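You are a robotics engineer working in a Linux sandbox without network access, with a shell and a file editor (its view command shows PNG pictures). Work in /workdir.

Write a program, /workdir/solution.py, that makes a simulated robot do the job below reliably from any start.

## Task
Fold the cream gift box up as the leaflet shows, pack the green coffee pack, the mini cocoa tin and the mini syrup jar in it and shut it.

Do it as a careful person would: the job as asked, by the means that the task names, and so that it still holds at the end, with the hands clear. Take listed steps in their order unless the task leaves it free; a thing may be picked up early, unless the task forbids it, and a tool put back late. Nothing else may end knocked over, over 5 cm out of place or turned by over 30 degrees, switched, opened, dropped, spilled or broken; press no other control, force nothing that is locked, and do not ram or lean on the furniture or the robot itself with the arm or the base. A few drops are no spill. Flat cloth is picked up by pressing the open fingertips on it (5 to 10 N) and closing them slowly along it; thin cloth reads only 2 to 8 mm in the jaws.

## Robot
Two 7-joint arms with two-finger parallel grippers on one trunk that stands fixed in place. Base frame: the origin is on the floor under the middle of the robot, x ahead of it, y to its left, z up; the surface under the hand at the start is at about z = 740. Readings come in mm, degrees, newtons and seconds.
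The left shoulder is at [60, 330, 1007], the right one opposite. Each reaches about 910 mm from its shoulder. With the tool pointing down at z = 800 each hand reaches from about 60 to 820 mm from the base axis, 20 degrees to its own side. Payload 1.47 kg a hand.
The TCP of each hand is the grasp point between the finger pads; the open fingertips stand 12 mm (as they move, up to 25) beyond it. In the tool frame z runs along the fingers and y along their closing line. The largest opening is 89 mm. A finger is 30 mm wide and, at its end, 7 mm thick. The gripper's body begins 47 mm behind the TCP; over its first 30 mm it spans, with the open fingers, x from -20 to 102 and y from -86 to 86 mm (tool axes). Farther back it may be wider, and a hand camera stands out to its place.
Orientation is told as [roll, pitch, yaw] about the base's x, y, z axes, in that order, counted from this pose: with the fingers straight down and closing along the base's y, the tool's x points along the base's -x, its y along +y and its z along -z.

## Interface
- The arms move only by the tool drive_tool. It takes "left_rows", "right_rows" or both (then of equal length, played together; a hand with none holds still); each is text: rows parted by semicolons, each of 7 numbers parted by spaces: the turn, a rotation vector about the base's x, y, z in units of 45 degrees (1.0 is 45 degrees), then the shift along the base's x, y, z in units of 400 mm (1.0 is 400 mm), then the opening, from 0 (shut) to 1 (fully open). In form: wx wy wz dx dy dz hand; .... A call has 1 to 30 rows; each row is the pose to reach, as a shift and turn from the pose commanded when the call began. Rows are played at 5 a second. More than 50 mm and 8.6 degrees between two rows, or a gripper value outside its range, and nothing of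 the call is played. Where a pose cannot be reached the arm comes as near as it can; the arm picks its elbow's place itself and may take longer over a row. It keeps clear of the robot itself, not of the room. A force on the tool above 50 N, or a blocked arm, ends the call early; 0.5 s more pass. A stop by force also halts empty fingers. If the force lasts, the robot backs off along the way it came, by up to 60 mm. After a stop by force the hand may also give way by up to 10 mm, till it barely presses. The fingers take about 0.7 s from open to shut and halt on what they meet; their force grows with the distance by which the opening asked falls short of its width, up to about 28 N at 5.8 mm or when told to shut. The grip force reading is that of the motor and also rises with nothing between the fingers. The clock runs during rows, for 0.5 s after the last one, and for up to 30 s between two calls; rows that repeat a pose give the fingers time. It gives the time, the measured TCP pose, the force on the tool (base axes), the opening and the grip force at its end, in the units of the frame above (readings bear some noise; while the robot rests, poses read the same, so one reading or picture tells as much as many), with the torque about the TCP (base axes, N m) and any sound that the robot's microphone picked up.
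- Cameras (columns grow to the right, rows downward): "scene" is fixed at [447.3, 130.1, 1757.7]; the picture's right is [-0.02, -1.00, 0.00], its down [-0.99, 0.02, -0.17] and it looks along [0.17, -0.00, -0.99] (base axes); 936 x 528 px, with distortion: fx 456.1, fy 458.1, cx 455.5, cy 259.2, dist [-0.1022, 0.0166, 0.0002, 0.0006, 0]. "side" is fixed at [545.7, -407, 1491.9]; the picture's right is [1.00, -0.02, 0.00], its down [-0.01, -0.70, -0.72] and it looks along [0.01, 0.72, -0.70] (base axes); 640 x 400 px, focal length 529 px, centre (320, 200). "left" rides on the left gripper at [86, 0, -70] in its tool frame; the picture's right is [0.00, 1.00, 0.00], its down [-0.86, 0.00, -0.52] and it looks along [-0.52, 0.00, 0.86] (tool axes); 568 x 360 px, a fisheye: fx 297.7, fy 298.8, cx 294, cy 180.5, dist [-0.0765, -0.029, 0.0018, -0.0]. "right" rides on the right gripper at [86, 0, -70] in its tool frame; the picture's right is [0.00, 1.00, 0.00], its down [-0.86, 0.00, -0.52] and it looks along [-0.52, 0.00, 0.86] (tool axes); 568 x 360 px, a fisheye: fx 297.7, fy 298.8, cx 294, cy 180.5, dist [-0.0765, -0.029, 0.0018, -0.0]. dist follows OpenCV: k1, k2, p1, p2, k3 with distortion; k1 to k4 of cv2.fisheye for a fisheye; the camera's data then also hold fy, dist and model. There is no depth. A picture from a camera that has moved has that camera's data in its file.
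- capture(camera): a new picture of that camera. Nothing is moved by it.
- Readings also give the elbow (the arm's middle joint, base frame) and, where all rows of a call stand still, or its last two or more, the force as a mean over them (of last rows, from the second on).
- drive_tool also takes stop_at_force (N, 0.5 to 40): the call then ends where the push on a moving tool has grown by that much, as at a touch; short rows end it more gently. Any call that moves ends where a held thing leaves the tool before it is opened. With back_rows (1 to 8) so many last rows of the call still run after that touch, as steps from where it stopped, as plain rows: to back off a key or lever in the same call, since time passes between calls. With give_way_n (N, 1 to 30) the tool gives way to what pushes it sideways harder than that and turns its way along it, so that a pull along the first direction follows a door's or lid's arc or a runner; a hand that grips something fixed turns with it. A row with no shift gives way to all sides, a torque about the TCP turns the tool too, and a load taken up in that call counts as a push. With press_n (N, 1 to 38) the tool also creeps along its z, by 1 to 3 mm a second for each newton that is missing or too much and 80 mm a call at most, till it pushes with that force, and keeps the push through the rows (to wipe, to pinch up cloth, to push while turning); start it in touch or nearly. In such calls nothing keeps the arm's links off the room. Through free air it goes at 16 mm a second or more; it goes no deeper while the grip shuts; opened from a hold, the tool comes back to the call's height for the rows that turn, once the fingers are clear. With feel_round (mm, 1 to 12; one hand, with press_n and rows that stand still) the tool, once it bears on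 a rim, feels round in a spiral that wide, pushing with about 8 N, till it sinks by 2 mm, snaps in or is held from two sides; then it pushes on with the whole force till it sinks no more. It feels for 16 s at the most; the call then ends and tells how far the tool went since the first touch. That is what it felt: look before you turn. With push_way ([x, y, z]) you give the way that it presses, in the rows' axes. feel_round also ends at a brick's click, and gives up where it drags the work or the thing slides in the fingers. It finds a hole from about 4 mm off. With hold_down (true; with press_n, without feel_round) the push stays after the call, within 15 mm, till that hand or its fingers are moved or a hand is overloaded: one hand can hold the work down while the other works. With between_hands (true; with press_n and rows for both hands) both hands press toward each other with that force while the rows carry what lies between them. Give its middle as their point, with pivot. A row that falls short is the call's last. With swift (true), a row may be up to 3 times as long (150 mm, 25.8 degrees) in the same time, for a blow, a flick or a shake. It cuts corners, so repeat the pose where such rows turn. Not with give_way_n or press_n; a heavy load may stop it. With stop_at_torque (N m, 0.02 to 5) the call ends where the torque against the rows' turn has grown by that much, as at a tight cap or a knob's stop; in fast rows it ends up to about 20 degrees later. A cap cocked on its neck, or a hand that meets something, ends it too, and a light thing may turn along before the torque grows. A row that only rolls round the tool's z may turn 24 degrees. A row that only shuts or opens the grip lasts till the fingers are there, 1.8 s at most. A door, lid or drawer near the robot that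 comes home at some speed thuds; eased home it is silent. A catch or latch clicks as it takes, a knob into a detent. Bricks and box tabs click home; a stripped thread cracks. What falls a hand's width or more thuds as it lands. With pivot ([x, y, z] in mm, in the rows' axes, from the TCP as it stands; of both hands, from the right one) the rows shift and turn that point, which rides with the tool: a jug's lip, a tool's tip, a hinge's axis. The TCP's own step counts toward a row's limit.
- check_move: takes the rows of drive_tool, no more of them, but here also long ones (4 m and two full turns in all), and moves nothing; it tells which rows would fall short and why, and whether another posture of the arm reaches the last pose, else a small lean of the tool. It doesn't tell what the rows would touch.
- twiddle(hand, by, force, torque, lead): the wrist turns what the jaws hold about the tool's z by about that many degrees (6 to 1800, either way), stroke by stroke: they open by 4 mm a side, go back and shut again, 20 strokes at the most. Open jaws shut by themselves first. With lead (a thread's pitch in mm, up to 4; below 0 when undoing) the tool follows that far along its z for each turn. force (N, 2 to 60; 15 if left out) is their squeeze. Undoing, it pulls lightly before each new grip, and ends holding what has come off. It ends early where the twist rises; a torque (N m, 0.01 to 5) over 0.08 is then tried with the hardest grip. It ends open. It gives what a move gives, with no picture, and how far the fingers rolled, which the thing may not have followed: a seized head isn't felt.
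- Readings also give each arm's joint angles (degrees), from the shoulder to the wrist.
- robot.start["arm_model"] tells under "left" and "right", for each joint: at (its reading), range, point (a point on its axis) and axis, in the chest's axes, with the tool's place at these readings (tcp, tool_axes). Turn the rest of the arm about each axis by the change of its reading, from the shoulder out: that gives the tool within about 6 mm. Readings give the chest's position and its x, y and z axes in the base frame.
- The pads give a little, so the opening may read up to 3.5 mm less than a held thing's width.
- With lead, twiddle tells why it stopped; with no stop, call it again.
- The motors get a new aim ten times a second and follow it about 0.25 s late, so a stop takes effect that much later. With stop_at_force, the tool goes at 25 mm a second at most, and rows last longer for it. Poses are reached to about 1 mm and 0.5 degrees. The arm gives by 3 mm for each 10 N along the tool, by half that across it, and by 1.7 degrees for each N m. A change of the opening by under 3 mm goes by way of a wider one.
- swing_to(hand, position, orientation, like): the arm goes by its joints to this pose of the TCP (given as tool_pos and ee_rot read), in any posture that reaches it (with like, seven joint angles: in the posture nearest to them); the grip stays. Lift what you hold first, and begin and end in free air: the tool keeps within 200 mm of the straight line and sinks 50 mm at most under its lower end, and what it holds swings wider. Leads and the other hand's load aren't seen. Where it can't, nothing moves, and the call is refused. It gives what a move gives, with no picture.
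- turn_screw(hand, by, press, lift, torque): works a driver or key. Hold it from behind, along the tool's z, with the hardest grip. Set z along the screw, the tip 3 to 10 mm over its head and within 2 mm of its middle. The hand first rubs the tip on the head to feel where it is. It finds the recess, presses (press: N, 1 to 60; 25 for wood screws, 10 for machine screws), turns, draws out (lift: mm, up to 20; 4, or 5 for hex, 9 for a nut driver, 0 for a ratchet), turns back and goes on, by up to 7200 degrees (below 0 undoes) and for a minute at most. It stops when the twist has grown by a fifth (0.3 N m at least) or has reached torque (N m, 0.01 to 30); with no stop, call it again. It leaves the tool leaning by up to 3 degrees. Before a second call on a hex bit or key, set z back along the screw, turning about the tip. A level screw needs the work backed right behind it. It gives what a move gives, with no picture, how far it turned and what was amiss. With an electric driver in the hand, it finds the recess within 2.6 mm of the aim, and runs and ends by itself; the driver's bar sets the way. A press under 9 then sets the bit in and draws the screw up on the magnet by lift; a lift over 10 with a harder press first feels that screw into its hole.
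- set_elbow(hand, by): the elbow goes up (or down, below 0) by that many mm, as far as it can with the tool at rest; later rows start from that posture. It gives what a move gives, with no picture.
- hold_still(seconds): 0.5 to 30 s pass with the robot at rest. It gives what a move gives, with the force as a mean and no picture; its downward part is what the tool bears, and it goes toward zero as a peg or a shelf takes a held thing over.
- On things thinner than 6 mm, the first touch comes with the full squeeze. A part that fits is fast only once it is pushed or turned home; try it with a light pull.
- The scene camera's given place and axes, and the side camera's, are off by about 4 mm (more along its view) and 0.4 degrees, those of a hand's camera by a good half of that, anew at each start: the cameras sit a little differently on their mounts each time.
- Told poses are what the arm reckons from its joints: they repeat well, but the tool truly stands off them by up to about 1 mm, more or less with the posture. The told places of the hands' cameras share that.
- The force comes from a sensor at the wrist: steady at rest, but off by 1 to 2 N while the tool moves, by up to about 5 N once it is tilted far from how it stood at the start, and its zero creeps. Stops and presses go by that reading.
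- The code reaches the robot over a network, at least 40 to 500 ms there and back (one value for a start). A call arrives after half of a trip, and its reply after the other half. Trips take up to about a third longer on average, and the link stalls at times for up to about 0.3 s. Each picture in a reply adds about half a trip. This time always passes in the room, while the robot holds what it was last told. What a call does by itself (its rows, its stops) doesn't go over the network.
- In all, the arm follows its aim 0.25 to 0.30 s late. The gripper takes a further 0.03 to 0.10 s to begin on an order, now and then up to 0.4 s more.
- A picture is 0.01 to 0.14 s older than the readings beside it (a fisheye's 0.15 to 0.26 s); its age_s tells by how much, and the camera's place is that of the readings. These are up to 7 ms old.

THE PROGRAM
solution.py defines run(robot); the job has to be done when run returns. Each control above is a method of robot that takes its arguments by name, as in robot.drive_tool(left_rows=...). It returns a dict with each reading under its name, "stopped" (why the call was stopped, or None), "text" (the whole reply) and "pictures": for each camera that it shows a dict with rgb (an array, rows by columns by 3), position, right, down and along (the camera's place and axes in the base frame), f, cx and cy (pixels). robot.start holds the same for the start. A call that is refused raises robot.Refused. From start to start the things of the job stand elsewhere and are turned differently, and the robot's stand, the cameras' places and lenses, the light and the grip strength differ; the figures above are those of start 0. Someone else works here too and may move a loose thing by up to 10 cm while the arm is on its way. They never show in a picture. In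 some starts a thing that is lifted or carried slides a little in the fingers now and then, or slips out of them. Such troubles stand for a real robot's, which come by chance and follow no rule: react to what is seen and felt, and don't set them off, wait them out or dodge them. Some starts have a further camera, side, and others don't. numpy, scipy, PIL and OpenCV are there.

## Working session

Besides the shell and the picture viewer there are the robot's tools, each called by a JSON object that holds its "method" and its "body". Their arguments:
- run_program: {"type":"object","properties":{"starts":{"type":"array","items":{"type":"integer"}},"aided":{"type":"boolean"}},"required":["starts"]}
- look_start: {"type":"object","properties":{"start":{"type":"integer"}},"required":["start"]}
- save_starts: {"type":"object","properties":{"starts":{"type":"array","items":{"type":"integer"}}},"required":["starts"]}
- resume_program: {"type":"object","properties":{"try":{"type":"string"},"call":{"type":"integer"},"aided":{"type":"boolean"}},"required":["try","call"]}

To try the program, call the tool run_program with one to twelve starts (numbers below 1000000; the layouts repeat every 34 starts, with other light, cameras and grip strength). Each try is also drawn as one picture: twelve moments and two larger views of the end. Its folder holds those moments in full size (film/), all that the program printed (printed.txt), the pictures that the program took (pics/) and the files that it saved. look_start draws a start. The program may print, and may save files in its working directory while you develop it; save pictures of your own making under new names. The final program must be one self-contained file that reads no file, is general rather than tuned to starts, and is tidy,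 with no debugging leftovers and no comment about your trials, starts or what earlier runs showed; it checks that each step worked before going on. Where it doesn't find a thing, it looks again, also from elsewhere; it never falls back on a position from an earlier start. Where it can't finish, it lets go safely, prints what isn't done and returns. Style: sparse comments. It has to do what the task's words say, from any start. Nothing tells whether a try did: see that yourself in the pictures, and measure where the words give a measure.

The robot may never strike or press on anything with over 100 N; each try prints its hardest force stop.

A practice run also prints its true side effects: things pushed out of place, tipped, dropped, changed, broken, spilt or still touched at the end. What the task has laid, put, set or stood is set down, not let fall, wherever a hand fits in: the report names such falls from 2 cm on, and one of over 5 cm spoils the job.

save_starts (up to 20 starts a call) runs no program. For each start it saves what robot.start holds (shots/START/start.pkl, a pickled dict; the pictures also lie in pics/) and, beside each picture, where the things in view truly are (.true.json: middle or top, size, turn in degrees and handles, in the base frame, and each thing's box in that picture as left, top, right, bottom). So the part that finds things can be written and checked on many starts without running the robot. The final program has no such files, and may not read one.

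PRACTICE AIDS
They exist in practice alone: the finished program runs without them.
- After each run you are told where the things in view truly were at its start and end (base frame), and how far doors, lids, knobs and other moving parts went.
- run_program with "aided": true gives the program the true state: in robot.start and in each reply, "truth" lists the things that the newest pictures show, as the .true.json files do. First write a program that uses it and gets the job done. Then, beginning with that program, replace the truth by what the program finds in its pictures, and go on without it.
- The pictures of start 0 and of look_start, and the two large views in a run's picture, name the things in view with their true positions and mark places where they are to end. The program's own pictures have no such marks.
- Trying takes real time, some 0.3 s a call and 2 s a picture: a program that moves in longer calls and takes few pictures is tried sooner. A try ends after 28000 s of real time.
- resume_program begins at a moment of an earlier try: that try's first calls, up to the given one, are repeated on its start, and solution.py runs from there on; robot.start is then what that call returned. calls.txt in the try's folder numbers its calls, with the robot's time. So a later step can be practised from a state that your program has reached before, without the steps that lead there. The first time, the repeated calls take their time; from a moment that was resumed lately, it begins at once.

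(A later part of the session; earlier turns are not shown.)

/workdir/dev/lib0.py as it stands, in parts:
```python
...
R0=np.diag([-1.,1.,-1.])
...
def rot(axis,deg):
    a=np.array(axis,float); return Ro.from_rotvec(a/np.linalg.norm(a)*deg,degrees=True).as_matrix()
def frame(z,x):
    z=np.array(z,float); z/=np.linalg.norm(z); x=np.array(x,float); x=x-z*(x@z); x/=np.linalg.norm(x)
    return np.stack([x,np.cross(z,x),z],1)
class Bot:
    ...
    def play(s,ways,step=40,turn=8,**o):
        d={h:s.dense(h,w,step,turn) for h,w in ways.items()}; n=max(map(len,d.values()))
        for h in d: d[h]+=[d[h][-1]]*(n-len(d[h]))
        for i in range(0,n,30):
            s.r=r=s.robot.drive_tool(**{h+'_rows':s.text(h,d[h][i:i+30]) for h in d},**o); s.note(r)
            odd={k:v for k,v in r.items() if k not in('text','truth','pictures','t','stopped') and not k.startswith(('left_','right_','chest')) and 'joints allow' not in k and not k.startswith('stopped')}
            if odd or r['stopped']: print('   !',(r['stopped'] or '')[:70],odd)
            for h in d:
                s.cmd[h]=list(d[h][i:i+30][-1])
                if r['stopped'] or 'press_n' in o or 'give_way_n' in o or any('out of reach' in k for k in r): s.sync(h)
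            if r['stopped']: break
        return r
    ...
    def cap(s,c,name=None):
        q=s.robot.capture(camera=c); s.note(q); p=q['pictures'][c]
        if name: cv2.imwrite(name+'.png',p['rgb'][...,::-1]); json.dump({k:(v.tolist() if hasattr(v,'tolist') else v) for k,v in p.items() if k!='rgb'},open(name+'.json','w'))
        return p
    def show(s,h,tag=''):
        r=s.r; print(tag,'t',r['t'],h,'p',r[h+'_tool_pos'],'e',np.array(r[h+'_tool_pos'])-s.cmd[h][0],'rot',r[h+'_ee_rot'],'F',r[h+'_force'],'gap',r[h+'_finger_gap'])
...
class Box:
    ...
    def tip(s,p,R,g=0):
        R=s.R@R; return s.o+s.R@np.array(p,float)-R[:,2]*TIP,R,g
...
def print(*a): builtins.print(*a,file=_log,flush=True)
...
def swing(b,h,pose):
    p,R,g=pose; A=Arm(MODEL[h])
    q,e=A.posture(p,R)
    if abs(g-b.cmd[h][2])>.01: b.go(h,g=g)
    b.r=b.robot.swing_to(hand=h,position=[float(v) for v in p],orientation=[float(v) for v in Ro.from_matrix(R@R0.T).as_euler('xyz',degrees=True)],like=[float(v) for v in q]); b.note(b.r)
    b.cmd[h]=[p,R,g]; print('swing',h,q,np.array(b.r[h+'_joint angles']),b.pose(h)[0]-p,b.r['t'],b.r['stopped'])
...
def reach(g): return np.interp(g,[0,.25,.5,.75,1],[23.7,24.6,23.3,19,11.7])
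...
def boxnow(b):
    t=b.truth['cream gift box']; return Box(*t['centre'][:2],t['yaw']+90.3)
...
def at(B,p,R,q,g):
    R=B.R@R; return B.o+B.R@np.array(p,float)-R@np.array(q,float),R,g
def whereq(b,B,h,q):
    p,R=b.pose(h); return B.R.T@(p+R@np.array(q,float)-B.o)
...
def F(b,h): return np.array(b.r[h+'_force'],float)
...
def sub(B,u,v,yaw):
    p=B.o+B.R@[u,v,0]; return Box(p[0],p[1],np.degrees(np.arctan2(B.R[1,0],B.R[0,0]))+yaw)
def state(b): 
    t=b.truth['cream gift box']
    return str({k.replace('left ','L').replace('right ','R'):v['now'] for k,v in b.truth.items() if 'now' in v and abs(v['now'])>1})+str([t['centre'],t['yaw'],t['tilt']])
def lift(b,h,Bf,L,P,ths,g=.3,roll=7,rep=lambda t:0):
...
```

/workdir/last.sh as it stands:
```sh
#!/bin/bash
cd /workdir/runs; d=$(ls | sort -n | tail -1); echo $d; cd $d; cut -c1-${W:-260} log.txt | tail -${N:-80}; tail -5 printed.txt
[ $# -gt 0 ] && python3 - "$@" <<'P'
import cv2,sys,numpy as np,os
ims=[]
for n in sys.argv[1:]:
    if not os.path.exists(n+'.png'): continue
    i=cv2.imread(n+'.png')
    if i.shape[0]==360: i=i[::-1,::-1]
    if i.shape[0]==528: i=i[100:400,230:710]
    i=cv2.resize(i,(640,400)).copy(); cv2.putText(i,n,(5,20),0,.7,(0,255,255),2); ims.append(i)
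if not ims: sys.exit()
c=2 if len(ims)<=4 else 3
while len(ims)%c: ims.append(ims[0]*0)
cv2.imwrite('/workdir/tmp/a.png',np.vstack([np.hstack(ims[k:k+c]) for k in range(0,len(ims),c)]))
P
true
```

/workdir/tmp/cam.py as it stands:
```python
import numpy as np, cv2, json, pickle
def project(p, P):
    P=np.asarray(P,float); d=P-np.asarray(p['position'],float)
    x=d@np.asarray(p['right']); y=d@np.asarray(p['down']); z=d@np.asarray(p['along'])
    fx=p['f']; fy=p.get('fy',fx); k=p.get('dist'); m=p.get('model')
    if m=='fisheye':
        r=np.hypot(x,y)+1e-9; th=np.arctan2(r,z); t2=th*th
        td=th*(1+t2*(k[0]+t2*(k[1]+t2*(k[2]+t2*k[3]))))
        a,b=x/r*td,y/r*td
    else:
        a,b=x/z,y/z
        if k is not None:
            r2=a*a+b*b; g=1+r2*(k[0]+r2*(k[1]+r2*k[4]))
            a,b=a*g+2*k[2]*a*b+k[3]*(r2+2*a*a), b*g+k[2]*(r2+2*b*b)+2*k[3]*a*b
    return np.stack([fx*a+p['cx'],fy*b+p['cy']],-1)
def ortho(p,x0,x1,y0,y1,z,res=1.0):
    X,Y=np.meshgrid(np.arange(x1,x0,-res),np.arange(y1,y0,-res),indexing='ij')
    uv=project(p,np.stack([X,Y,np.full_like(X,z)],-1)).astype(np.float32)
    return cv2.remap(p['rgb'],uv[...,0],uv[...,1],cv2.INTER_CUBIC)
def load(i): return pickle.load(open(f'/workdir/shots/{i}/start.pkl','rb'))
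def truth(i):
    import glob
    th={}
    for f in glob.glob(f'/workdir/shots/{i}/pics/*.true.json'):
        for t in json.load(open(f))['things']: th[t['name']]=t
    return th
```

{"method": "resume_program", "body": {"try": "020_start0", "call": 35, "aided": true}}

```text
start 0: the program ran to its end; ended at 82 s after 43 calls; force stops 1, the hardest at 50 N; side effects: gift is still touched; picture: runs/021_start0/film.png
truly, at the start (base frame, mm): cream gift box middle [500.0, 100.0, 741.0], turned -89.0 degrees; green coffee pack middle [675.0, 408.0, 756.0], turned -120.0 degrees; cream gift box inside top [504.0, 100.0, 743.0], turned -89.0 degrees; mini cocoa tin middle [722.0, 264.0, 758.0], turned 23.0 degrees; mini syrup jar middle [490.0, 388.0, 760.0], turned 74.0 degrees; cream gift box right front ear middle [428.0, -14.0, 741.0], turned to -0.0 degrees (shut 90.0, open 0.0); cream gift box right outer wall middle [503.0, -19.0, 741.0], turned to -0.0 degrees (shut 90.0, open 0.0); cream gift box front wall middle [424.0, 98.0, 741.0], turned to 0.0 degrees (shut 90.0, open 0.0); cream gift box right wall top middle [504.0, -48.0, 741.0], turned to -0.0 degrees (shut 90.0, open 0.0); cream gift box right inner wall middle [505.0, -76.0, 741.0], turned to 0.0 degrees (shut 90.0, open 0.0); cream gift box right back ear middle [579.0, -10.0, 741.0], turned to 0.0 degrees (shut 90.0, open 0.0); cream gift box back wall middle [577.0, 102.0, 741.0], turned to -0.0 degrees (shut 90.0, open 0.0); cream gift box left front ear middle [422.0, 210.0, 741.0], turned to -0.0 degrees (shut 90.0, open 0.0); cream gift box left outer wall middle [497.0, 219.0, 741.0], turned to -0.0 degrees (shut 90.0, open 0.0); cream gift box right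 lid wing middle [656.0, 3.0, 741.0], turned to 0.0 degrees (shut 90.0, open 0.0); cream gift box lid middle [653.0, 104.0, 741.0], turned to -0.0 degrees (shut 90.0, open 0.0)
truly, at the end (base frame, mm): cream gift box middle [574.0, 110.0, 741.0], turned -76.0 degrees; green coffee pack middle [675.0, 408.0, 756.0], turned -120.0 degrees; cream gift box inside top [578.0, 111.0, 743.0], turned -76.0 degrees; mini cocoa tin middle [742.0, 279.0, 758.0], turned 23.0 degrees; mini syrup jar middle [490.0, 388.0, 760.0], turned 74.0 degrees; cream gift box front wall middle [510.0, 94.0, 763.0], turned to 56.4 degrees (shut 90.0, open 0.0); cream gift box left outer wall middle [544.0, 226.0, 742.0], turned to 0.2 degrees (shut 90.0, open 0.0); cream gift box left back ear middle [619.0, 238.0, 742.0], turned to 0.4 degrees (shut 90.0, open 0.0); cream gift box back wall middle [648.0, 130.0, 741.0], turned to 0.1 degrees (shut 90.0, open 0.0); cream gift box left wall top middle [537.0, 253.0, 742.0], turned to -0.0 degrees (shut 90.0, open 0.0); cream gift box right front ear middle [538.0, -15.0, 761.0], turned to -1.1 degrees (shut 90.0, open 0.0); cream gift box right outer wall middle [603.0, -5.0, 742.0], turned to 0.1 degrees (shut 90.0, open 0.0); cream gift box left front ear middle [483.0, 203.0, 761.0], turned to -1.1 degrees (shut 90.0, open 0.0); cream gift box left inner wall middle [530.0, 281.0, 742.0], turned to 0.0 degrees (shut 90.0, open 0.0); cream gift box right wall top middle [611.0, -33.0, 742.0], turned to -0.1 degrees (shut 90.0, open 0.0); cream gift box right back ear middle [675.0, 21.0, 742.0], turned to 0.5 degrees (shut 90.0, open 0.0)
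truly, parts that move: cream gift box right front ear turns from 90 (shut) to 0 (open) degrees: -0 at the start, -4.4 to -0 on the way, -1.1 at the end; cream gift box right outer wall turns from 90 (shut) to 0 (open) degrees: -0 at the start, -0 to 0.5 on the way, 0.1 at the end; cream gift box front wall turns from 90 (shut) to 0 (open) degrees: 0 at the start, 0 to 137.4 on the way, 56.4 at the end; cream gift box right wall top turns from 90 (shut) to 0 (open) degrees: -0 at the start, -0.1 to -0 on the way, -0.1 at the end; cream gift box right inner wall turns from 90 (shut) to 0 (open) degrees: 0 at the start, 0 to 0 on the way, -0 at the end; cream gift box right back ear turns from 90 (shut) to 0 (open) degrees: 0 at the start, 0 to 0.6 on the way, 0.5 at the end; cream gift box back wall turns from 90 (shut) to 0 (open) degrees: -0 at the start, -0 to 0.3 on the way, 0.1 at the end; cream gift box left front ear turns from 90 (shut) to 0 (open) degrees: -0 at the start, -4.4 to -0 on the way, -1.1 at the end
```

```bash
cd /workdir; ./last.sh a b
```

```text
021_start0
{'front wall': 30.1}[[508.0, 99.0, 742.0], -83.0, 0]
   ! stopped in row 2 (left hand): the force on the tool passed its limit a {'stops so far': '1, the hardest at 50 N'}
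   !  {'stops so far': '1, the hardest at 50 N'}
   !  {'stops so far': '1, the hardest at 50 N'}
   !  {'stops so far': '1, the hardest at 50 N'}
   !  {'stops so far': '1, the hardest at 50 N'}
   hold [-2.2 -0.2  5.1]
   !  {'stops so far': '1, the hardest at 50 N'}
   hold [-2.5  0.1  8.8]
   !  {'stops so far': '1, the hardest at 50 N'}
   hold [-5.1  0.8 15.4]
   !  {'stops so far': '1, the hardest at 50 N'}
   hold [-6.1  1.2 21.4]
   !  {'stops so far': '1, the hardest at 50 N'}
   hold [-6.1  1.3 24.8]
   !  {'stops so far': '1, the hardest at 50 N'}
   hold [-4.3  0.8 27.3]
held [20.  37.4 13.2] [-4.2  0.8 27.5] 43.0
   !  {'stops so far': '1, the hardest at 50 N'}
   !  {'stops so far': '1, the hardest at 50 N'}
120 [-32.3 -29.4  36.5] [-4.1 -1.2  3.2] {'front wall': 109.5}[[516.0, 106.0, 741.0], -83.0, 0]
   !  {'stops so far': '1, the hardest at 50 N'}
150 [-18.3 -29.   27.2] [-4.6 -1.4  7.3] {'front wall': 136.3, 'Rfront ear': -2.9, 'Lfront ear': -2.9}[[516.0, 106.0, 741.0], -83.0, 0]
   !  {'stops so far': '1, the hardest at 50 N'}
{'front wall': 137.4, 'Rfront ear': -4.4, 'Lfront ear': -4.4}[[517.0, 106.0, 741.0], -83.0, 0]
   !  {'stops so far': '1, the hardest at 50 N'}
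160 [ -9.9 -29.2  18.7] [-0.2  0.   1. ] {'front wall': 79.5, 'Rfront ear': -1.1, 'Lfront ear': -1.1}[[562.0, 111.0, 741.0], -77.0, 0]
   !  {'stops so far': '1, the hardest at 50 N'}
170 [ -8.1 -29.8  11.9] [-0.4  0.2  0.8] {'front wall': 76.6, 'Rfront ear': -1.1, 'Lfront ear': -1.1}[[568.0, 111.0, 741.0], -76.0, 0]
   !  {'stops so far': '1, the hardest at 50 N'}
178 [ -7.1 -29.5   6. ] [0.  0.3 0.2] {'front wall': 75.1, 'Rfront ear': -1.1, 'Lfront ear': -1.1}[[570.0, 111.0, 741.0], -76.0, 0]
   !  {'stops so far': '1, the hardest at 50 N'}
184 [ -7.6 -29.4   1.6] [-0.5  0.2  0.5] {'front wall': 74.1, 'Rfront ear': -1.1, 'Lfront ear': -1.1}[[571.0, 111.0, 741.0], -76.0, 0]
   !  {'stops so far': '1, the hardest at 50 N'}
190 [ -7.2 -29.1   0.3] [-2.2 -1.6  5.1] {'front wall': 73.8, 'Rfront ear': -1.1, 'Lfront ear': -1.1}[[572.0, 111.0, 742.0], -76.0, 0]
   !  {'stops so far': '1, the hardest at 50 N'}
195 [ -7.2 -29.    0.4] [-2.5 -2.   9.9] {'front wall': 73.5, 'Rfront ear': -1.1, 'Lfront ear': -1.1}[[572.0, 111.0, 742.0], -76.0, 0]
   !  {'stops so far': '1, the hardest at 50 N'}
{'front wall': 72.5, 'Rfront ear': -1.1, 'Lfront ear': -1.1}[[572.0, 111.0, 742.0], -76.0, 0]
   !  {'stops so far': '1, the hardest at 50 N'}
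   !  {'stops so far': '1, the hardest at 50 N'}
   !  {'stops so far': '1, the hardest at 50 N'}
   !  {'stops so far': '1, the hardest at 50 N'}
   !  {'stops so far': '1, the hardest at 50 N'}
   !  {'stops so far': '1, the hardest at 50 N'}
   hold [-2.1 -0.1  4.9]
   !  {'stops so far': '1, the hardest at 50 N'}
   hold [-2.7  0.   9.6]
   !  {'stops so far': '1, the hardest at 50 N'}
   hold [-5.4  0.6 15.5]
   !  {'stops so far': '1, the hardest at 50 N'}
   hold [-5.5  0.6 18.9]
   !  {'stops so far': '1, the hardest at 50 N'}
   hold [-6.3  0.7 23.7]
   !  {'stops so far': '1, the hardest at 50 N'}
   hold [-4.2  0.7 25.6]
held [30.  43.9 13.4] [-5.   0.7 27.5] 69.5
   !  {'stops so far': '1, the hardest at 50 N'}
   !  {'stops so far': '1, the hardest at 50 N'}
back 10 [-0.2  0.3  0. ] {'front wall': 69.8, 'Rfront ear': -1.1, 'Lfront ear': -1.1}[[573.0, 110.0, 741.0], -76.0, 0]
   !  {'stops so far': '1, the hardest at 50 N'}
  rest {'front wall': 69.8, 'Rfront ear': -1.1, 'Lfront ear': -1.1}[[573.0, 110.0, 741.0], -76.0, 0]
   !  {'stops so far': '1, the hardest at 50 N'}
back 20 [1.2 0.1 0. ] {'front wall': 55.2, 'Rfront ear': -1.1, 'Lfront ear': -1.1}[[574.0, 110.0, 741.0], -76.0, 0]
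   !  {'stops so far': '1, the hardest at 50 N'}
  rest {'front wall': 56.4, 'Rfront ear': -1.1, 'Lfront ear': -1.1}[[574.0, 110.0, 741.0], -76.0, 0]
   !  {'stops so far': '1, the hardest at 50 N'}
back 30 [1.5 0.4 0.5] {'front wall': 41.9, 'Rfront ear': -1.1, 'Lfront ear': -1.1}[[574.0, 110.0, 741.0], -76.0, 0]
   !  {'stops so far': '1, the hardest at 50 N'}
  rest {'front wall': 56.4, 'Rfront ear': -1.1, 'Lfront ear': -1.1}[[574.0, 110.0, 741.0], -76.0, 0]
```

```bash
cd /workdir
sed -i "s/and 'joints allow' not in k/and 'joints allow' not in k and 'stops so far' not in k/" dev/lib0.py
cat > tmp/lay.py <<'E'
import sys; sys.path.insert(0,'/workdir/tmp')
from cam import *
ims=[]
for i in range(34):
    s=load(i); p=s['pictures']['scene']; t=truth(i)
    o=ortho(p,150,1150,-350,750,740,2.).astype(np.float32)
    r,g,b=cv2.GaussianBlur(o,(0,0),1).transpose(2,0,1)
    m=((b-r)/(b+r+10)>.17).astype(np.uint8); m=cv2.morphologyEx(m,cv2.MORPH_OPEN,np.ones((5,5)))
    n,l,st,_=cv2.connectedComponentsWithStats(m); keep=[k for k in range(1,n) if st[k,4]>1500]
    P=np.argwhere(np.isin(l,keep)); W=np.c_[1150-2*P[:,0],750-2*P[:,1]].astype(np.float32)
    (cx,cy),(w,h),a=cv2.minAreaRect(W); bx=cv2.boxPoints(((cx,cy),(w,h),a)); a=(a+45)%90-45
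    fr=bx[np.argsort(bx[:,0])[:2]]; fr=fr[np.argsort(fr[:,1])]
    R=np.array([[np.cos(np.radians(a)),np.sin(np.radians(a))],[-np.sin(np.radians(a)),np.cos(np.radians(a))]])
    rel=lambda k:(R@(np.array(t[k]['centre'][:2])-fr[0])).round().astype(int).tolist() if k in t else None
    print(i,'FR',fr[0].round(),'a %.1f'%a,'size',round(w),round(h),'box',rel('cream gift box'),round((t['cream gift box']['yaw']+90+180)%360-180) if 'cream gift box' in t else None,[rel(k) for k in('green coffee pack','mini cocoa tin','mini syrup jar')])
    im=np.clip(o*(110/np.median(o.max(2))),0,255).astype(np.uint8)[::2,::2].copy(); cv2.putText(im,str(i),(3,18),0,.6,(255,255,0),2); ims.append(im)
ims+=[ims[0]*0]
cv2.imwrite('/workdir/tmp/a.png',np.vstack([np.hstack(ims[k:k+7]) for k in range(0,35,7)])[...,::-1])
E
python3 tmp/lay.py
```

```text
0 FR [ 375. -156.] a -0.7 size 640 715 box [122, 258] 1 [[293, 568], [342, 424], [109, 546]]
1 FR [ 428. -120.] a 0.0 size 710 652 box [142, 263] -26 [[331, 551], [173, 564], [248, 536]]
2 FR [ 432. -172.] a 0.0 size 658 712 box [250, 265] -170 [[336, 573], [242, 502], [162, 501]]
3 FR [ 414. -110.] a 0.0 size 658 720 box [193, 213] -70 [[263, 414], [355, 463], [88, 577]]
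4 FR [324. -76.] a 0.0 size 660 718 box [142, 319] 9 [[241, 503], [271, 618], [156, 573]]
5 FR [ 271. -169.] a -0.4 size 655 717 box [222, 159] -58 [[147, 516], [72, 605], [76, 416]]
6 FR [ 224. -106.] a 0.0 size 654 712 box [243, 228] -177 [[189, 482], [209, 603], [321, 578]]
7 FR [ 429. -114.] a -0.4 size 660 717 box [142, 162] 38 [[333, 588], [152, 470], [110, 616]]
8 FR [ 366. -112.] a 0.0 size 658 712 box [186, 216] 9 [[240, 560], [157, 465], [303, 414]]
9 FR [441. 154.] a -5.1 size 411 454 box [153, -18] 29 [[362, 204], [200, 334], [90, 279]]
10 FR [ 372. -116.] a 0.2 size 682 657 box [167, 227] -11 [[160, 596], [395, 580], [102, 521]]
11 FR [ 318. -168.] a 0.0 size 662 720 box [172, 182] -128 [[283, 547], [58, 505], [159, 556]]
12 FR [ 370. -116.] a 0.0 size 650 706 box [283, 253] 165 [[336, 557], [95, 539], [60, 450]]
13 FR [ 422. -178.] a 0.0 size 712 656 box [172, 277] -155 [[232, 508], [291, 597], [128, 522]]
14 FR [372. -62.] a 0.0 size 652 710 box [178, 275] -33 [[310, 482], [121, 474], [127, 555]]
15 FR [ 422. -164.] a -0.4 size 655 712 box [155, 257] 4 [[159, 582], [62, 493], [225, 454]]
16 FR [378. -70.] a 0.0 size 644 710 box [139, 224] 18 [[324, 443], [134, 586], [36, 460]]
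17 FR [ 429. -164.] a 0.3 size 709 653 box [75, 263] 6 [[317, 435], [98, 512], [218, 481]]
18 FR [ 274. -182.] a 0.0 size 666 720 box [102, 375] 21 [[340, 569], [158, 629], [383, 415]]
19 FR [422. -76.] a 0.0 size 714 656 box [158, 287] -8 [[230, 610], [123, 601], [116, 522]]
20 FR [375. -18.] a 0.2 size 713 656 box [114, 251] 20 [[350, 522], [75, 577], [167, 574]]
21 FR [ 413. -124.] a -0.4 size 661 715 box [186, 270] 118 [[363, 564], [243, 539], [309, 445]]
22 FR [ 266. -173.] a -0.8 size 660 724 box [150, 238] 1 [[301, 500], [132, 543], [216, 553]]
23 FR [ 372. -162.] a 0.0 size 718 660 box [143, 208] -9 [[373, 523], [224, 450], [194, 540]]
24 FR [324. 247.] a 7.3 size 592 172 box [58, -156] -4 [[300, 79], [178, 55], [187, 129]]
25 FR [ 370. -168.] a 0.0 size 652 712 box [102, 230] 4 [[160, 563], [256, 423], [49, 455]]
26 FR [ 376. -188.] a 0.0 size 718 662 box [104, 246] 23 [[301, 539], [250, 613], [165, 580]]
27 FR [ 367. -122.] a -0.4 size 647 709 box [147, 260] 5 [[269, 466], [185, 562], [104, 514]]
28 FR [ 472. -120.] a 0.0 size 662 678 box [132, 212] -32 [[340, 444], [108, 549], [254, 493]]
29 FR [416. -62.] a 0.0 size 718 660 box [199, 225] -35 [[282, 573], [119, 586], [224, 456]]
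30 FR [324. -60.] a 0.0 size 712 590 box [189, 202] -4 [[241, 495], [377, 589], [109, 505]]
31 FR [ 212. -118.] a 0.0 size 722 658 box [190, 293] -1 [[335, 501], [269, 619], [258, 522]]
32 FR [ 420. -116.] a 0.0 size 664 730 box [161, 192] 23 [[45, 471], [320, 591], [247, 497]]
33 FR [ 372. -106.] a 0.0 size 652 714 box [126, 292] -21 [[299, 433], [252, 600], [392, 535]]
```

View /workdir/tmp/a.png

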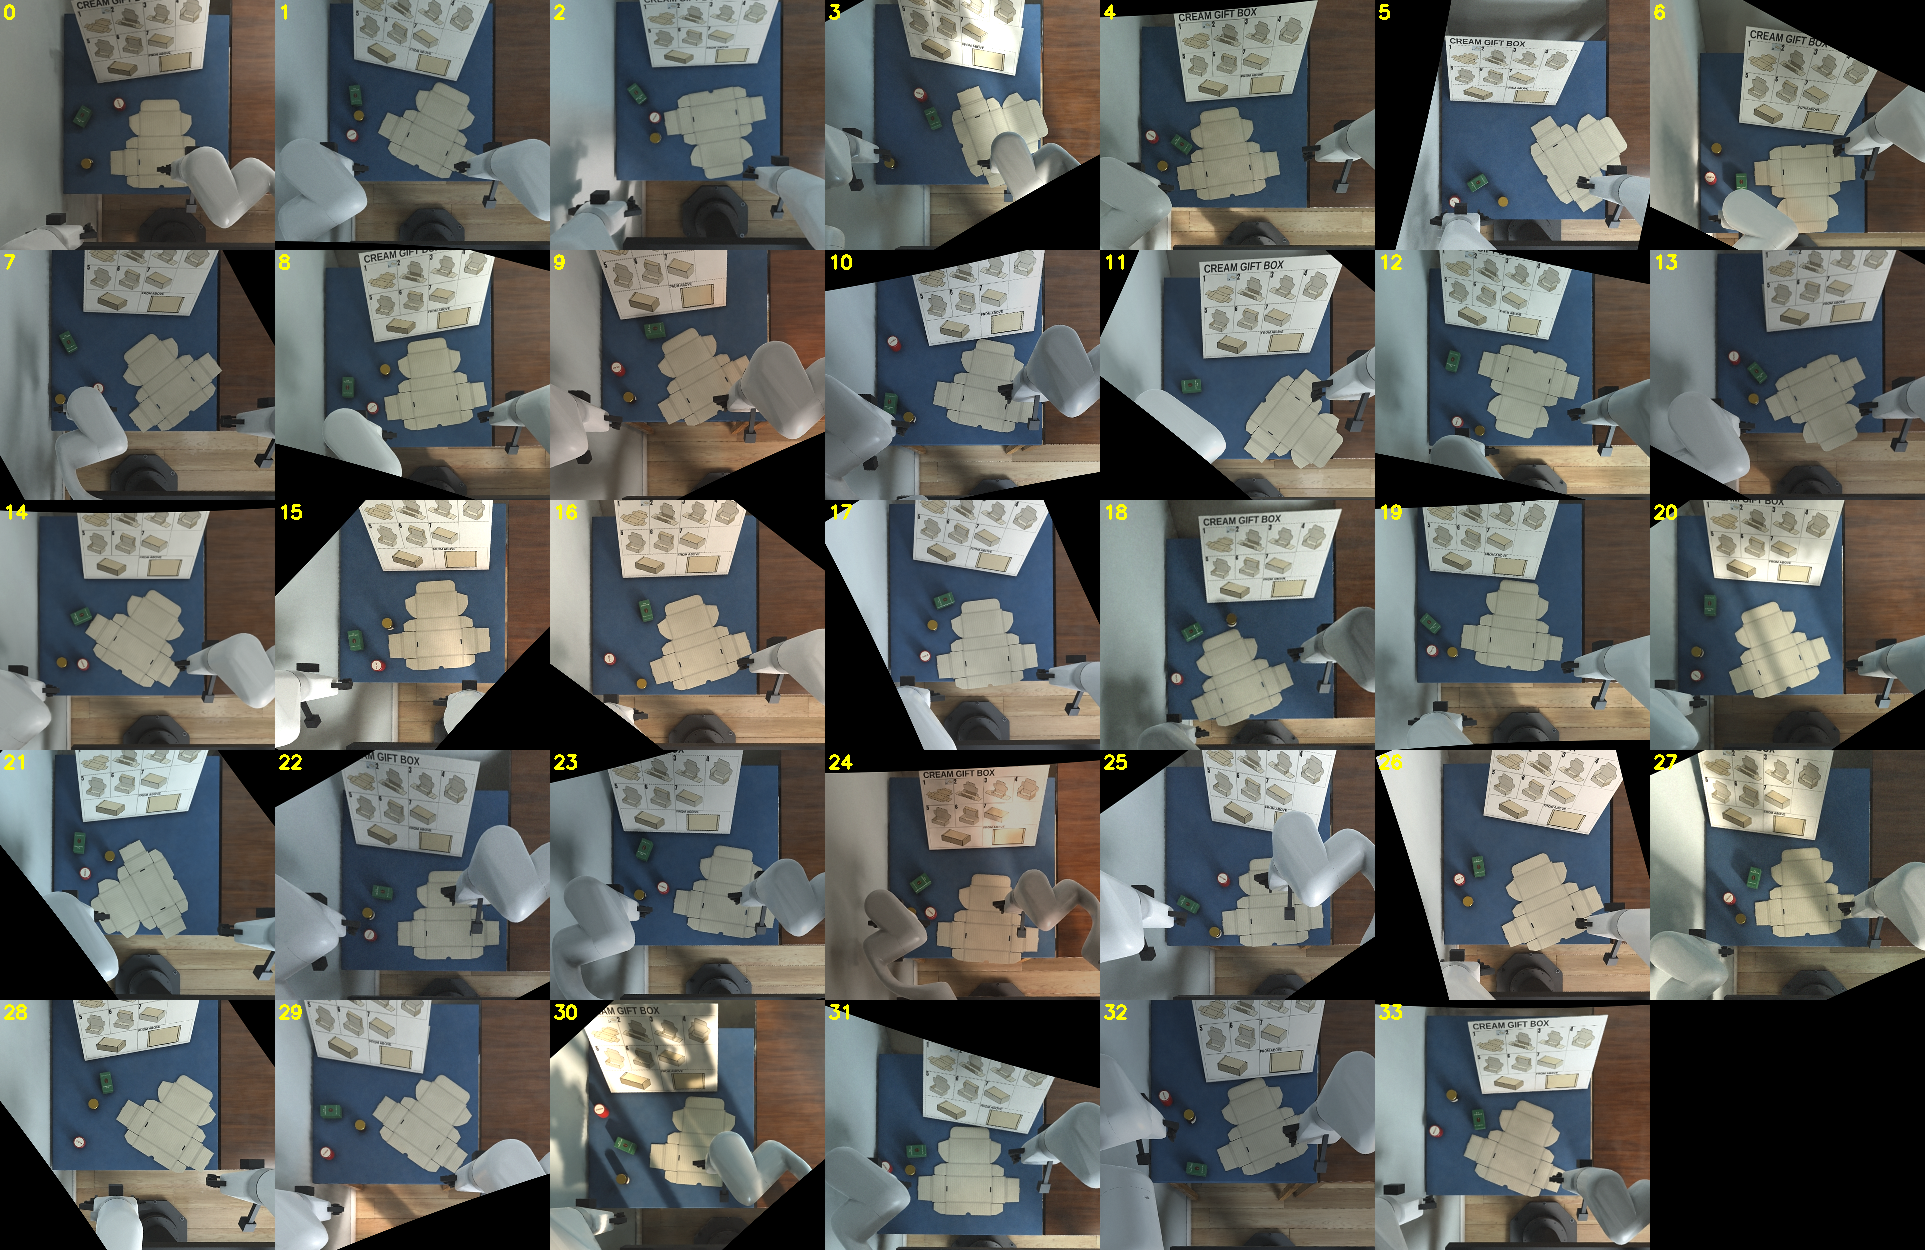

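```bash
cd /workdir
cat dev/lib0.py - > solution.py <<'E'
def run(robot):
    b=Bot(robot); b.cap('right'); B=boxnow(b)
    R=rot(Y,-20)@frame(-Z,-X); q=np.array([-15,0,23.7])
    def P(th,r=42):
        a=np.radians(th); return at(B,[-51.4-r*np.cos(a)-1.3*np.sin(a),-30,1.3+r*np.sin(a)-1.3*np.cos(a)],R,q,0)
    b.play({'right':[at(B,[-35,-30,75],frame(-Z,-X),q,0),at(B,[-110,-30,75],R,q,0),at(B,[-110,-30,20],R,q,0)]})
    b.play({'right':[P(t,38) for t in (60,80,100,120,135,145)]},step=6); print(whereq(b,B,'right',q),F(b,'right'),state(b))
    b.play({'right':[P(t,38) for t in (155,162)]},step=6); print(whereq(b,B,'right',q),F(b,'right'),state(b))
    b.play({'right':[P(t,42) for t in (135,110,85,60)]+[at(B,[-110,-60,110],R,q,0)]},step=15); print(state(b))
    B=boxnow(b)
    W=rot(Y,-18); n,a,up=W@X,-Y,W@Z; o=np.array([-51.4,-90,1.3]); R=frame(-up,a)
    def S(a0,c,G,z=14): g=G/88.7; return at(B,o+a*a0+n*c+up*z,R,[0,0,reach(g)],g)
    swing(b,'right',S(35,-32,26,100))
    b.play({'right':[S(35,-32,26)]})
    b.play({'right':[S(33,-10,26),S(28,9,26)]},step=8); print('ear1',F(b,'right'),state(b))
    b.play({'right':[S(-9,9,26)]},step=8); print('ear2',F(b,'right'),state(b)); b.cap('right','a')
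    b.play({'right':[S(-15,6,20)]},step=3); print('ear3',F(b,'right'),state(b)); b.show('right')
    b.play({'right':[S(-15,2,12)]},step=3); print('ear4',F(b,'right'),state(b)); b.show('right'); print(b.r['right_finger_force']); b.cap('right','b')
    b.play({'right':[S(-15,9,26),S(20,9,26),S(45,9,26),S(45,9,26,90)]},step=15); print('ear rest',state(b)); b.cap('right','c')
    B=boxnow(b); Bf=sub(B,0,-201.5,90); Bf=sub(Bf,0,0,0)
    b.play({'right':[Bf.tip([-30,0,70],R0,.4)]})
    lift(b,'right',Bf,108,4,[[(5,3,4),(9,3,8)],[(14,4,12),(20,5,16),(28,6,20)],[(36,8,25),(45,10,25)]],g=.4,roll=8)
    b.play({'right':[Bf.tip([-20,0,60],rot(Y,-25)@R0,.4),Bf.tip([-50,0,60],rot(Y,-25)@R0,.4)]},step=15); print('rest',state(b)); b.cap('right','d')
E
```

```text
(no output)
```

{"method": "resume_program", "body": {"try": "021_start0", "call": 78, "aided": true}}

```text
start 0: the program ran to its end; ended at 132 s after 35 calls; force stops 1, the hardest at 50 N; side effects: gift is still touched; picture: runs/022_start0/film.png
truly, at the start (base frame, mm): cream gift box middle [500.0, 100.0, 741.0], turned -89.0 degrees; green coffee pack middle [675.0, 408.0, 756.0], turned -120.0 degrees; cream gift box inside top [504.0, 100.0, 743.0], turned -89.0 degrees; mini cocoa tin middle [722.0, 264.0, 758.0], turned 23.0 degrees; mini syrup jar middle [490.0, 388.0, 760.0], turned 74.0 degrees; cream gift box right front ear middle [428.0, -14.0, 741.0], turned to -0.0 degrees (shut 90.0, open 0.0); cream gift box right outer wall middle [503.0, -19.0, 741.0], turned to -0.0 degrees (shut 90.0, open 0.0); cream gift box front wall middle [424.0, 98.0, 741.0], turned to 0.0 degrees (shut 90.0, open 0.0); cream gift box right wall top middle [504.0, -48.0, 741.0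], turned to -0.0 degrees (shut 90.0, open 0.0); cream gift box right inner wall middle [505.0, -76.0, 741.0], turned to 0.0 degrees (shut 90.0, open 0.0); cream gift box right back ear middle [579.0, -10.0, 741.0], turned to 0.0 degrees (shut 90.0, open 0.0); cream gift box back wall middle [577.0, 102.0, 741.0], turned to -0.0 degrees (shut 90.0, open 0.0); cream gift box left front ear middle [422.0, 210.0, 741.0], turned to -0.0 degrees (shut 90.0, open 0.0); cream gift box left outer wall middle [497.0, 219.0, 741.0], turned to -0.0 degrees (shut 90.0, open 0.0); cream gift box right lid wing middle [656.0, 3.0, 741.0], turned to 0.0 degrees (shut 90.0, open 0.0); cream gift box lid middle [653.0, 104.0, 741.0], turned to -0.0 degrees (shut 90.0, open 0.0)
truly, at the end (base frame, mm): cream gift box middle [579.0, 111.0, 741.0], turned -73.0 degrees; green coffee pack middle [675.0, 408.0, 756.0], turned -120.0 degrees; cream gift box inside top [583.0, 112.0, 743.0], turned -73.0 degrees; mini cocoa tin middle [744.0, 281.0, 758.0], turned 22.0 degrees; mini syrup jar middle [490.0, 388.0, 760.0], turned 74.0 degrees; cream gift box left outer wall middle [545.0, 225.0, 742.0], turned to 1.0 degrees (shut 90.0, open 0.0); cream gift box left back ear middle [619.0, 240.0, 742.0], turned to 1.1 degrees (shut 90.0, open 0.0); cream gift box back wall middle [653.0, 133.0, 742.0], turned to 0.3 degrees (shut 90.0, open 0.0); cream gift box left wall top middle [536.0, 253.0, 742.0], turned to -0.0 degrees (shut 90.0, open 0.0); cream gift box left front ear middle [487.0, 200.0, 763.0], turned to -8.7 degrees (shut 90.0, open 0.0); cream gift box front wall middle [522.0, 94.0, 766.0], turned to 72.0 degrees (shut 90.0, open 0.0); cream gift box right inner wall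 middle [628.0, -56.0, 760.0], turned to 0.4 degrees (shut 90.0, open 0.0); cream gift box left inner wall middle [528.0, 279.0, 743.0], turned to -0.0 degrees (shut 90.0, open 0.0); cream gift box right wall top middle [621.0, -29.0, 754.0], turned to 0.2 degrees (shut 90.0, open 0.0); cream gift box left lid wing middle [697.0, 251.0, 742.0], turned to 0.1 degrees (shut 90.0, open 0.0); cream gift box lid middle [725.0, 155.0, 742.0], turned to -0.3 degrees (shut 90.0, open 0.0)
truly, parts that move: cream gift box right front ear turns from 90 (shut) to 0 (open) degrees: -0 at the start, -22.9 to 167.5 on the way, 86.4 at the end; cream gift box right outer wall turns from 90 (shut) to 0 (open) degrees: -0 at the start, -0 to 37.6 on the way, 12.7 at the end; cream gift box front wall turns from 90 (shut) to 0 (open) degrees: 0 at the start, 0 to 145.5 on the way, 72 at the end; cream gift box right wall top turns from 90 (shut) to 0 (open) degrees: -0 at the start, -0.1 to 13.5 on the way, 0.2 at the end; cream gift box right inner wall turns from 90 (shut) to 0 (open) degrees: 0 at the start, -0.1 to 12.4 on the way, 0.4 at the end; cream gift box right back ear turns from 90 (shut) to 0 (open) degrees: 0 at the start, 0 to 0.7 on the way, 0.7 at the end; cream gift box back wall turns from 90 (shut) to 0 (open) degrees: -0 at the start, -0 to 0.3 on the way, 0.3 at the end; cream gift box left front ear turns from 90 (shut) to 0 (open) degrees: -0 at the start, -22.9 to -0 on the way, -8.7 at the end
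```

```bash
cd /workdir; tail -2 runs/021_start0/calls.txt; ./last.sh a b c d
```

```text
77 80.4 s drive_tool
78 82.0 s drive_tool
022_start0
[-21.9 -29.1  28.4] [-6.3 -3.2  6.3] {'front wall': 138.8, 'Rfront ear': -7.6, 'Lfront ear': -7.6}[[575.0, 110.0, 741.0], -75.0, 0]
[-13.7 -28.2  25.1] [-7.8 -5.  14. ] {'front wall': 145.5, 'Louter wall': 1.1, 'Lback ear': 1.2, 'Rfront ear': -22.9, 'Lfront ear': -22.9}[[578.0, 111.0, 741.0], -73.0, 0]
{'front wall': 79.5, 'Louter wall': 1.1, 'Lback ear': 1.2, 'Rfront ear': -8.8, 'Lfront ear': -8.8}[[579.0, 111.0, 741.0], -73.0, 0]
swing right [ 37.7  11.2  -4.1 130.6 -11.6  21.4 116.6] [ 38.8  11.4  -5.3 130.5 -11.3  21.2 116.2] [ 0.4  0.2 -0.2] 99.9 None
ear1 [-1.  -0.8  0.3] {'front wall': 83.9, 'Louter wall': 1.1, 'Lback ear': 1.2, 'Rfront ear': 66.5, 'Lfront ear': -8.8}[[579.0, 111.0, 741.0], -73.0, 0]
ear2 [ 0.4 -0.5  0.7] {'front wall': 74.1, 'Louter wall': 1.1, 'Lback ear': 1.2, 'Rfront ear': 138.4, 'Lfront ear': -8.8}[[579.0, 111.0, 741.0], -73.0, 0]
ear3 [0.1 0.3 0.5] {'front wall': 72.2, 'Louter wall': 1.1, 'Lback ear': 1.2, 'Rfront ear': 153.4, 'Lfront ear': -8.8}[[579.0, 111.0, 741.0], -73.0, 0]
 t 106.8 right p [545.3, 22.5, 779.4] e [-1.   0.2 -0.4] rot [-18.2, 0.1, 107.1] F [0.1, 0.3, 0.5] gap 20.0
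ear4 [0.1 0.6 1.2] {'front wall': 72.5, 'Louter wall': 1.1, 'Lback ear': 1.2, 'Rfront ear': 167.5, 'Lfront ear': -8.8}[[579.0, 111.0, 741.0], -73.0, 0]
 t 107.8 right p [542.9, 21.4, 777.8] e [ 0.1  0.2 -0.4] rot [-18.2, 0.1, 107.5] F [0.1, 0.6, 1.2] gap 9.9
0.4
ear rest {'front wall': 72.0, 'Louter wall': 1.1, 'Lback ear': 1.2, 'Rfront ear': 86.4, 'Lfront ear': -8.8}[[579.0, 111.0, 741.0], -73.0, 0]
touch -0.03333333333318933 -0.06998433583892805 [ 0.6 -1.   1.6]
    [-0.3 21.   0.6] [-1.3  0.3  2. ]
    [ 0.3 21.   0.6] [-1.2  0.1  1.9]
    [ 1.3 20.5  0.6] [-2.3 -0.1  1.5]
    [ 1.4 20.4  0.6] [-3.3  0.5  1.7]
    [ 1.4 20.4  0.5] [-5.3  0.3  2. ]
roll 124.2 [ 1.9 20.6  6.5] [ -0.8 -20.4   0.9] F [-5.2  1.6  1.7] {'front wall': 72.0, 'Lback ear': 1.1, 'Rfront ear': 86.4, 'Router wall': 2.9, 'Lfront ear': -8.8, 'Rwall top': 1.3}[[579.0, 111.0, 741.0], -73.0, 0]
swap 125.7 [-2.4 19.7  6.3] [  1.5 -21.2   0.5] F [-6.   1.6  1.3] {'front wall': 72.0, 'Lback ear': 1.1, 'Rfront ear': 86.4, 'Router wall': 3.0, 'Lfront ear': -8.8, 'Rwall top': 1.4}[[579.0, 111.0, 741.0], -73.0, 0]
th9 126.7 [ 0.7 19.9 17.8] [  4.5 -21.2  13.8] F [-3.9 -0.6  0.4] {'front wall': 72.0, 'Lback ear': 1.1, 'Rfront ear': 86.4, 'Router wall': 5.9, 'Lfront ear': -8.8, 'Rwall top': 5.6, 'Rinner wall': 5.1}[[579.0, 111.0, 741.0], -73.0, 0]
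th28 128.7 [18.6 19.7 46.9] [ 20.5 -21.7  45.7] F [-2.6 -0.5  0.9] {'front wall': 72.0, 'Lback ear': 1.1, 'Rfront ear': 86.4, 'Router wall': 18.0, 'Lfront ear': -8.8, 'Rwall top': 13.5, 'Rinner wall': 12.4}[[579.0, 111.0, 741.0], -73.0, 0]
th45 130.6 [41.5 20.5 67.5] [ 41.5 -21.   67.3] F [-0.9  0.3  0.3] {'front wall': 72.0, 'Lback ear': 1.1, 'Rfront ear': 86.4, 'Router wall': 37.6, 'Lfront ear': -8.7, 'Rwall top': 10.9, 'Rinner wall': 9.8}[[579.0, 111.0, 741.0], -73.0, 0]
rest {'front wall': 72.0, 'Lback ear': 1.1, 'Rfront ear': 86.4, 'Router wall': 37.6, 'Lfront ear': -8.7}[[579.0, 111.0, 741.0], -73.0, 0]
```

```bash
cd /workdir
tail -1 runs/022_start0/calls.txt
cat dev/lib0.py - > solution.py <<'E'
def run(robot):
    b=Bot(robot); b.cap('right'); B=boxnow(b); Bs=sub(B,0,-93.2,90)
    g=.4; q=np.array([-15,0,reach(g)]); R=rot(Y,-25)@R0
    def P(th,r=96): a=np.radians(th); return at(Bs,[-r*np.cos(a)-1.3*np.sin(a),0,1.3+r*np.sin(a)-1.3*np.cos(a)],R,q,g)
    b.play({'right':[at(Bs,[-125,0,14],R,q,g),at(Bs,[-103,0,14],R,q,g)]},step=15)
    b.play({'right':[P(t,102) for t in (20,30,40)]+[P(t,98) for t in (50,60,70,80,90)]},step=15); print('up',F(b,'right'),state(b)); b.cap('right','a'); print(state(b))
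    def T(ph,r=40): a=np.radians(ph); return at(Bs,[r*np.sin(a)-1.3*np.cos(a),0,52.4+r*np.cos(a)+1.3*np.sin(a)],R,q,g)
    b.play({'right':[T(20),T(40)]},step=10); print('top40',F(b,'right'),state(b))
    R=R0
    b.play({'right':[T(60),T(80),T(95)]},step=10); print('top95',F(b,'right'),state(b)); b.cap('right','b'); print(state(b))
    b.play({'right':[T(60,45),T(20,55),P(70,112),P(50,120),at(Bs,[-100,0,130],R,q,g)]},step=20); b.cap('right','c'); print('rest',state(b)); b.cap('side','d'); print(state(b))
E
```

```text
113 132.4 s capture
```

{"method": "resume_program", "body": {"try": "022_start0", "call": 113, "aided": true}}

```text
start 0: the program ran to its end; ended at 146 s after 10 calls; force stops 0; side effects: gift is still touched; picture: runs/023_start0/film.png
truly, at the start (base frame, mm): cream gift box middle [500.0, 100.0, 741.0], turned -89.0 degrees; green coffee pack middle [675.0, 408.0, 756.0], turned -120.0 degrees; cream gift box inside top [504.0, 100.0, 743.0], turned -89.0 degrees; mini cocoa tin middle [722.0, 264.0, 758.0], turned 23.0 degrees; mini syrup jar middle [490.0, 388.0, 760.0], turned 74.0 degrees; cream gift box right front ear middle [428.0, -14.0, 741.0], turned to -0.0 degrees (shut 90.0, open 0.0); cream gift box right outer wall middle [503.0, -19.0, 741.0], turned to -0.0 degrees (shut 90.0, open 0.0); cream gift box front wall middle [424.0, 98.0, 741.0], turned to 0.0 degrees (shut 90.0, open 0.0); cream gift box right wall top middle [504.0, -48.0, 741.0], turned to -0.0 degrees (shut 90.0, open 0.0); cream gift box right inner wall middle [505.0, -76.0, 741.0], turned to 0.0 degrees (shut 90.0, open 0.0); cream gift box right back ear middle [579.0, -10.0, 741.0], turned to 0.0 degrees (shut 90.0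, open 0.0); cream gift box back wall middle [577.0, 102.0, 741.0], turned to -0.0 degrees (shut 90.0, open 0.0); cream gift box left front ear middle [422.0, 210.0, 741.0], turned to -0.0 degrees (shut 90.0, open 0.0); cream gift box left outer wall middle [497.0, 219.0, 741.0], turned to -0.0 degrees (shut 90.0, open 0.0); cream gift box right lid wing middle [656.0, 3.0, 741.0], turned to 0.0 degrees (shut 90.0, open 0.0); cream gift box lid middle [653.0, 104.0, 741.0], turned to -0.0 degrees (shut 90.0, open 0.0)
truly, at the end (base frame, mm): cream gift box middle [579.0, 111.0, 741.0], turned -73.0 degrees; green coffee pack middle [675.0, 408.0, 756.0], turned -120.0 degrees; cream gift box inside top [583.0, 112.0, 743.0], turned -73.0 degrees; mini cocoa tin middle [744.0, 281.0, 758.0], turned 22.0 degrees; mini syrup jar middle [490.0, 388.0, 760.0], turned 74.0 degrees; cream gift box left outer wall middle [545.0, 225.0, 742.0], turned to 1.0 degrees (shut 90.0, open 0.0); cream gift box left back ear middle [619.0, 240.0, 742.0], turned to 1.1 degrees (shut 90.0, open 0.0); cream gift box back wall middle [653.0, 133.0, 742.0], turned to 0.3 degrees (shut 90.0, open 0.0); cream gift box left wall top middle [536.0, 253.0, 742.0], turned to -0.0 degrees (shut 90.0, open 0.0); cream gift box left front ear middle [485.0, 200.0, 762.0], turned to -8.7 degrees (shut 90.0, open 0.0); cream gift box front wall middle [520.0, 93.0, 765.0], turned to 66.5 degrees (shut 90.0, open 0.0); cream gift box right inner wall middle [614.0, -9.0, 814.0], turned to 1.4 degrees (shut 90.0, open 0.0); cream gift box left inner wall middle [528.0, 279.0, 743.0], turned to -0.0 degrees (shut 90.0, open 0.0); cream gift box left lid wing middle [697.0, 251.0, 742.0], turned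 to 0.1 degrees (shut 90.0, open 0.0); cream gift box right wall top middle [614.0, -7.0, 786.0], turned to 31.6 degrees (shut 90.0, open 0.0); cream gift box lid middle [725.0, 154.0, 742.0], turned to -0.4 degrees (shut 90.0, open 0.0)
truly, parts that move: cream gift box right front ear turns from 90 (shut) to 0 (open) degrees: -0 at the start, -22.9 to 167.5 on the way, 137.3 at the end; cream gift box right outer wall turns from 90 (shut) to 0 (open) degrees: -0 at the start, -0 to 103.7 on the way, 103.7 at the end; cream gift box front wall turns from 90 (shut) to 0 (open) degrees: 0 at the start, 0 to 145.5 on the way, 66.5 at the end; cream gift box right wall top turns from 90 (shut) to 0 (open) degrees: -0 at the start, -0.1 to 66.8 on the way, 31.6 at the end; cream gift box right inner wall turns from 90 (shut) to 0 (open) degrees: 0 at the start, -0.1 to 12.4 on the way, 1.4 at the end; cream gift box right back ear turns from 90 (shut) to 0 (open) degrees: 0 at the start, 0 to 0.7 on the way, 0.7 at the end; cream gift box back wall turns from 90 (shut) to 0 (open) degrees: -0 at the start, -0 to 0.3 on the way, 0.3 at the end; cream gift box left front ear turns from 90 (shut) to 0 (open) degrees: -0 at the start, -22.9 to -0 on the way, -8.7 at the end
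```

```bash
cd /workdir; tail -1 runs/023_start0/calls.txt; ./last.sh a b c d
```

```text
123 145.6 s capture
023_start0
up [ 0.7 -0.3  0.8] {'Lback ear': 1.1, 'Lfront ear': -8.7, 'front wall': 72.0, 'Rinner wall': 6.7, 'Rwall top': 7.6, 'Router wall': 84.3, 'Rfront ear': 87.3}[[579.0, 111.0, 741.0], -73.0, 0]
{'Lback ear': 1.1, 'Lfront ear': -8.7, 'front wall': 72.0, 'Rinner wall': 6.7, 'Rwall top': 7.6, 'Router wall': 84.3, 'Rfront ear': 87.3}[[579.0, 111.0, 741.0], -73.0, 0]
top40 [ 0.5 -1.   2.7] {'Lback ear': 1.1, 'Lfront ear': -8.7, 'front wall': 71.2, 'Rinner wall': 11.5, 'Rwall top': 14.0, 'Router wall': 98.4, 'Rfront ear': 120.9}[[579.0, 111.0, 741.0], -73.0, 0]
top95 [-0.1  1.1  5.4] {'Lback ear': 1.1, 'Lfront ear': -8.7, 'front wall': 67.1, 'Rinner wall': 9.2, 'Rwall top': 66.8, 'Router wall': 103.7, 'Rfront ear': 137.5}[[579.0, 111.0, 741.0], -73.0, 0]
{'Lback ear': 1.1, 'Lfront ear': -8.7, 'front wall': 67.0, 'Rinner wall': 9.1, 'Rwall top': 66.8, 'Router wall': 103.7, 'Rfront ear': 137.3}[[579.0, 111.0, 741.0], -73.0, 0]
rest {'Lback ear': 1.1, 'Lfront ear': -8.7, 'front wall': 66.5, 'Rinner wall': 1.4, 'Rwall top': 31.6, 'Router wall': 103.7, 'Rfront ear': 137.3}[[579.0, 111.0, 741.0], -73.0, 0]
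{'Lback ear': 1.1, 'Lfront ear': -8.7, 'front wall': 66.5, 'Rinner wall': 1.4, 'Rwall top': 31.6, 'Router wall': 103.7, 'Rfront ear': 137.3}[[579.0, 111.0, 741.0], -73.0, 0]
```

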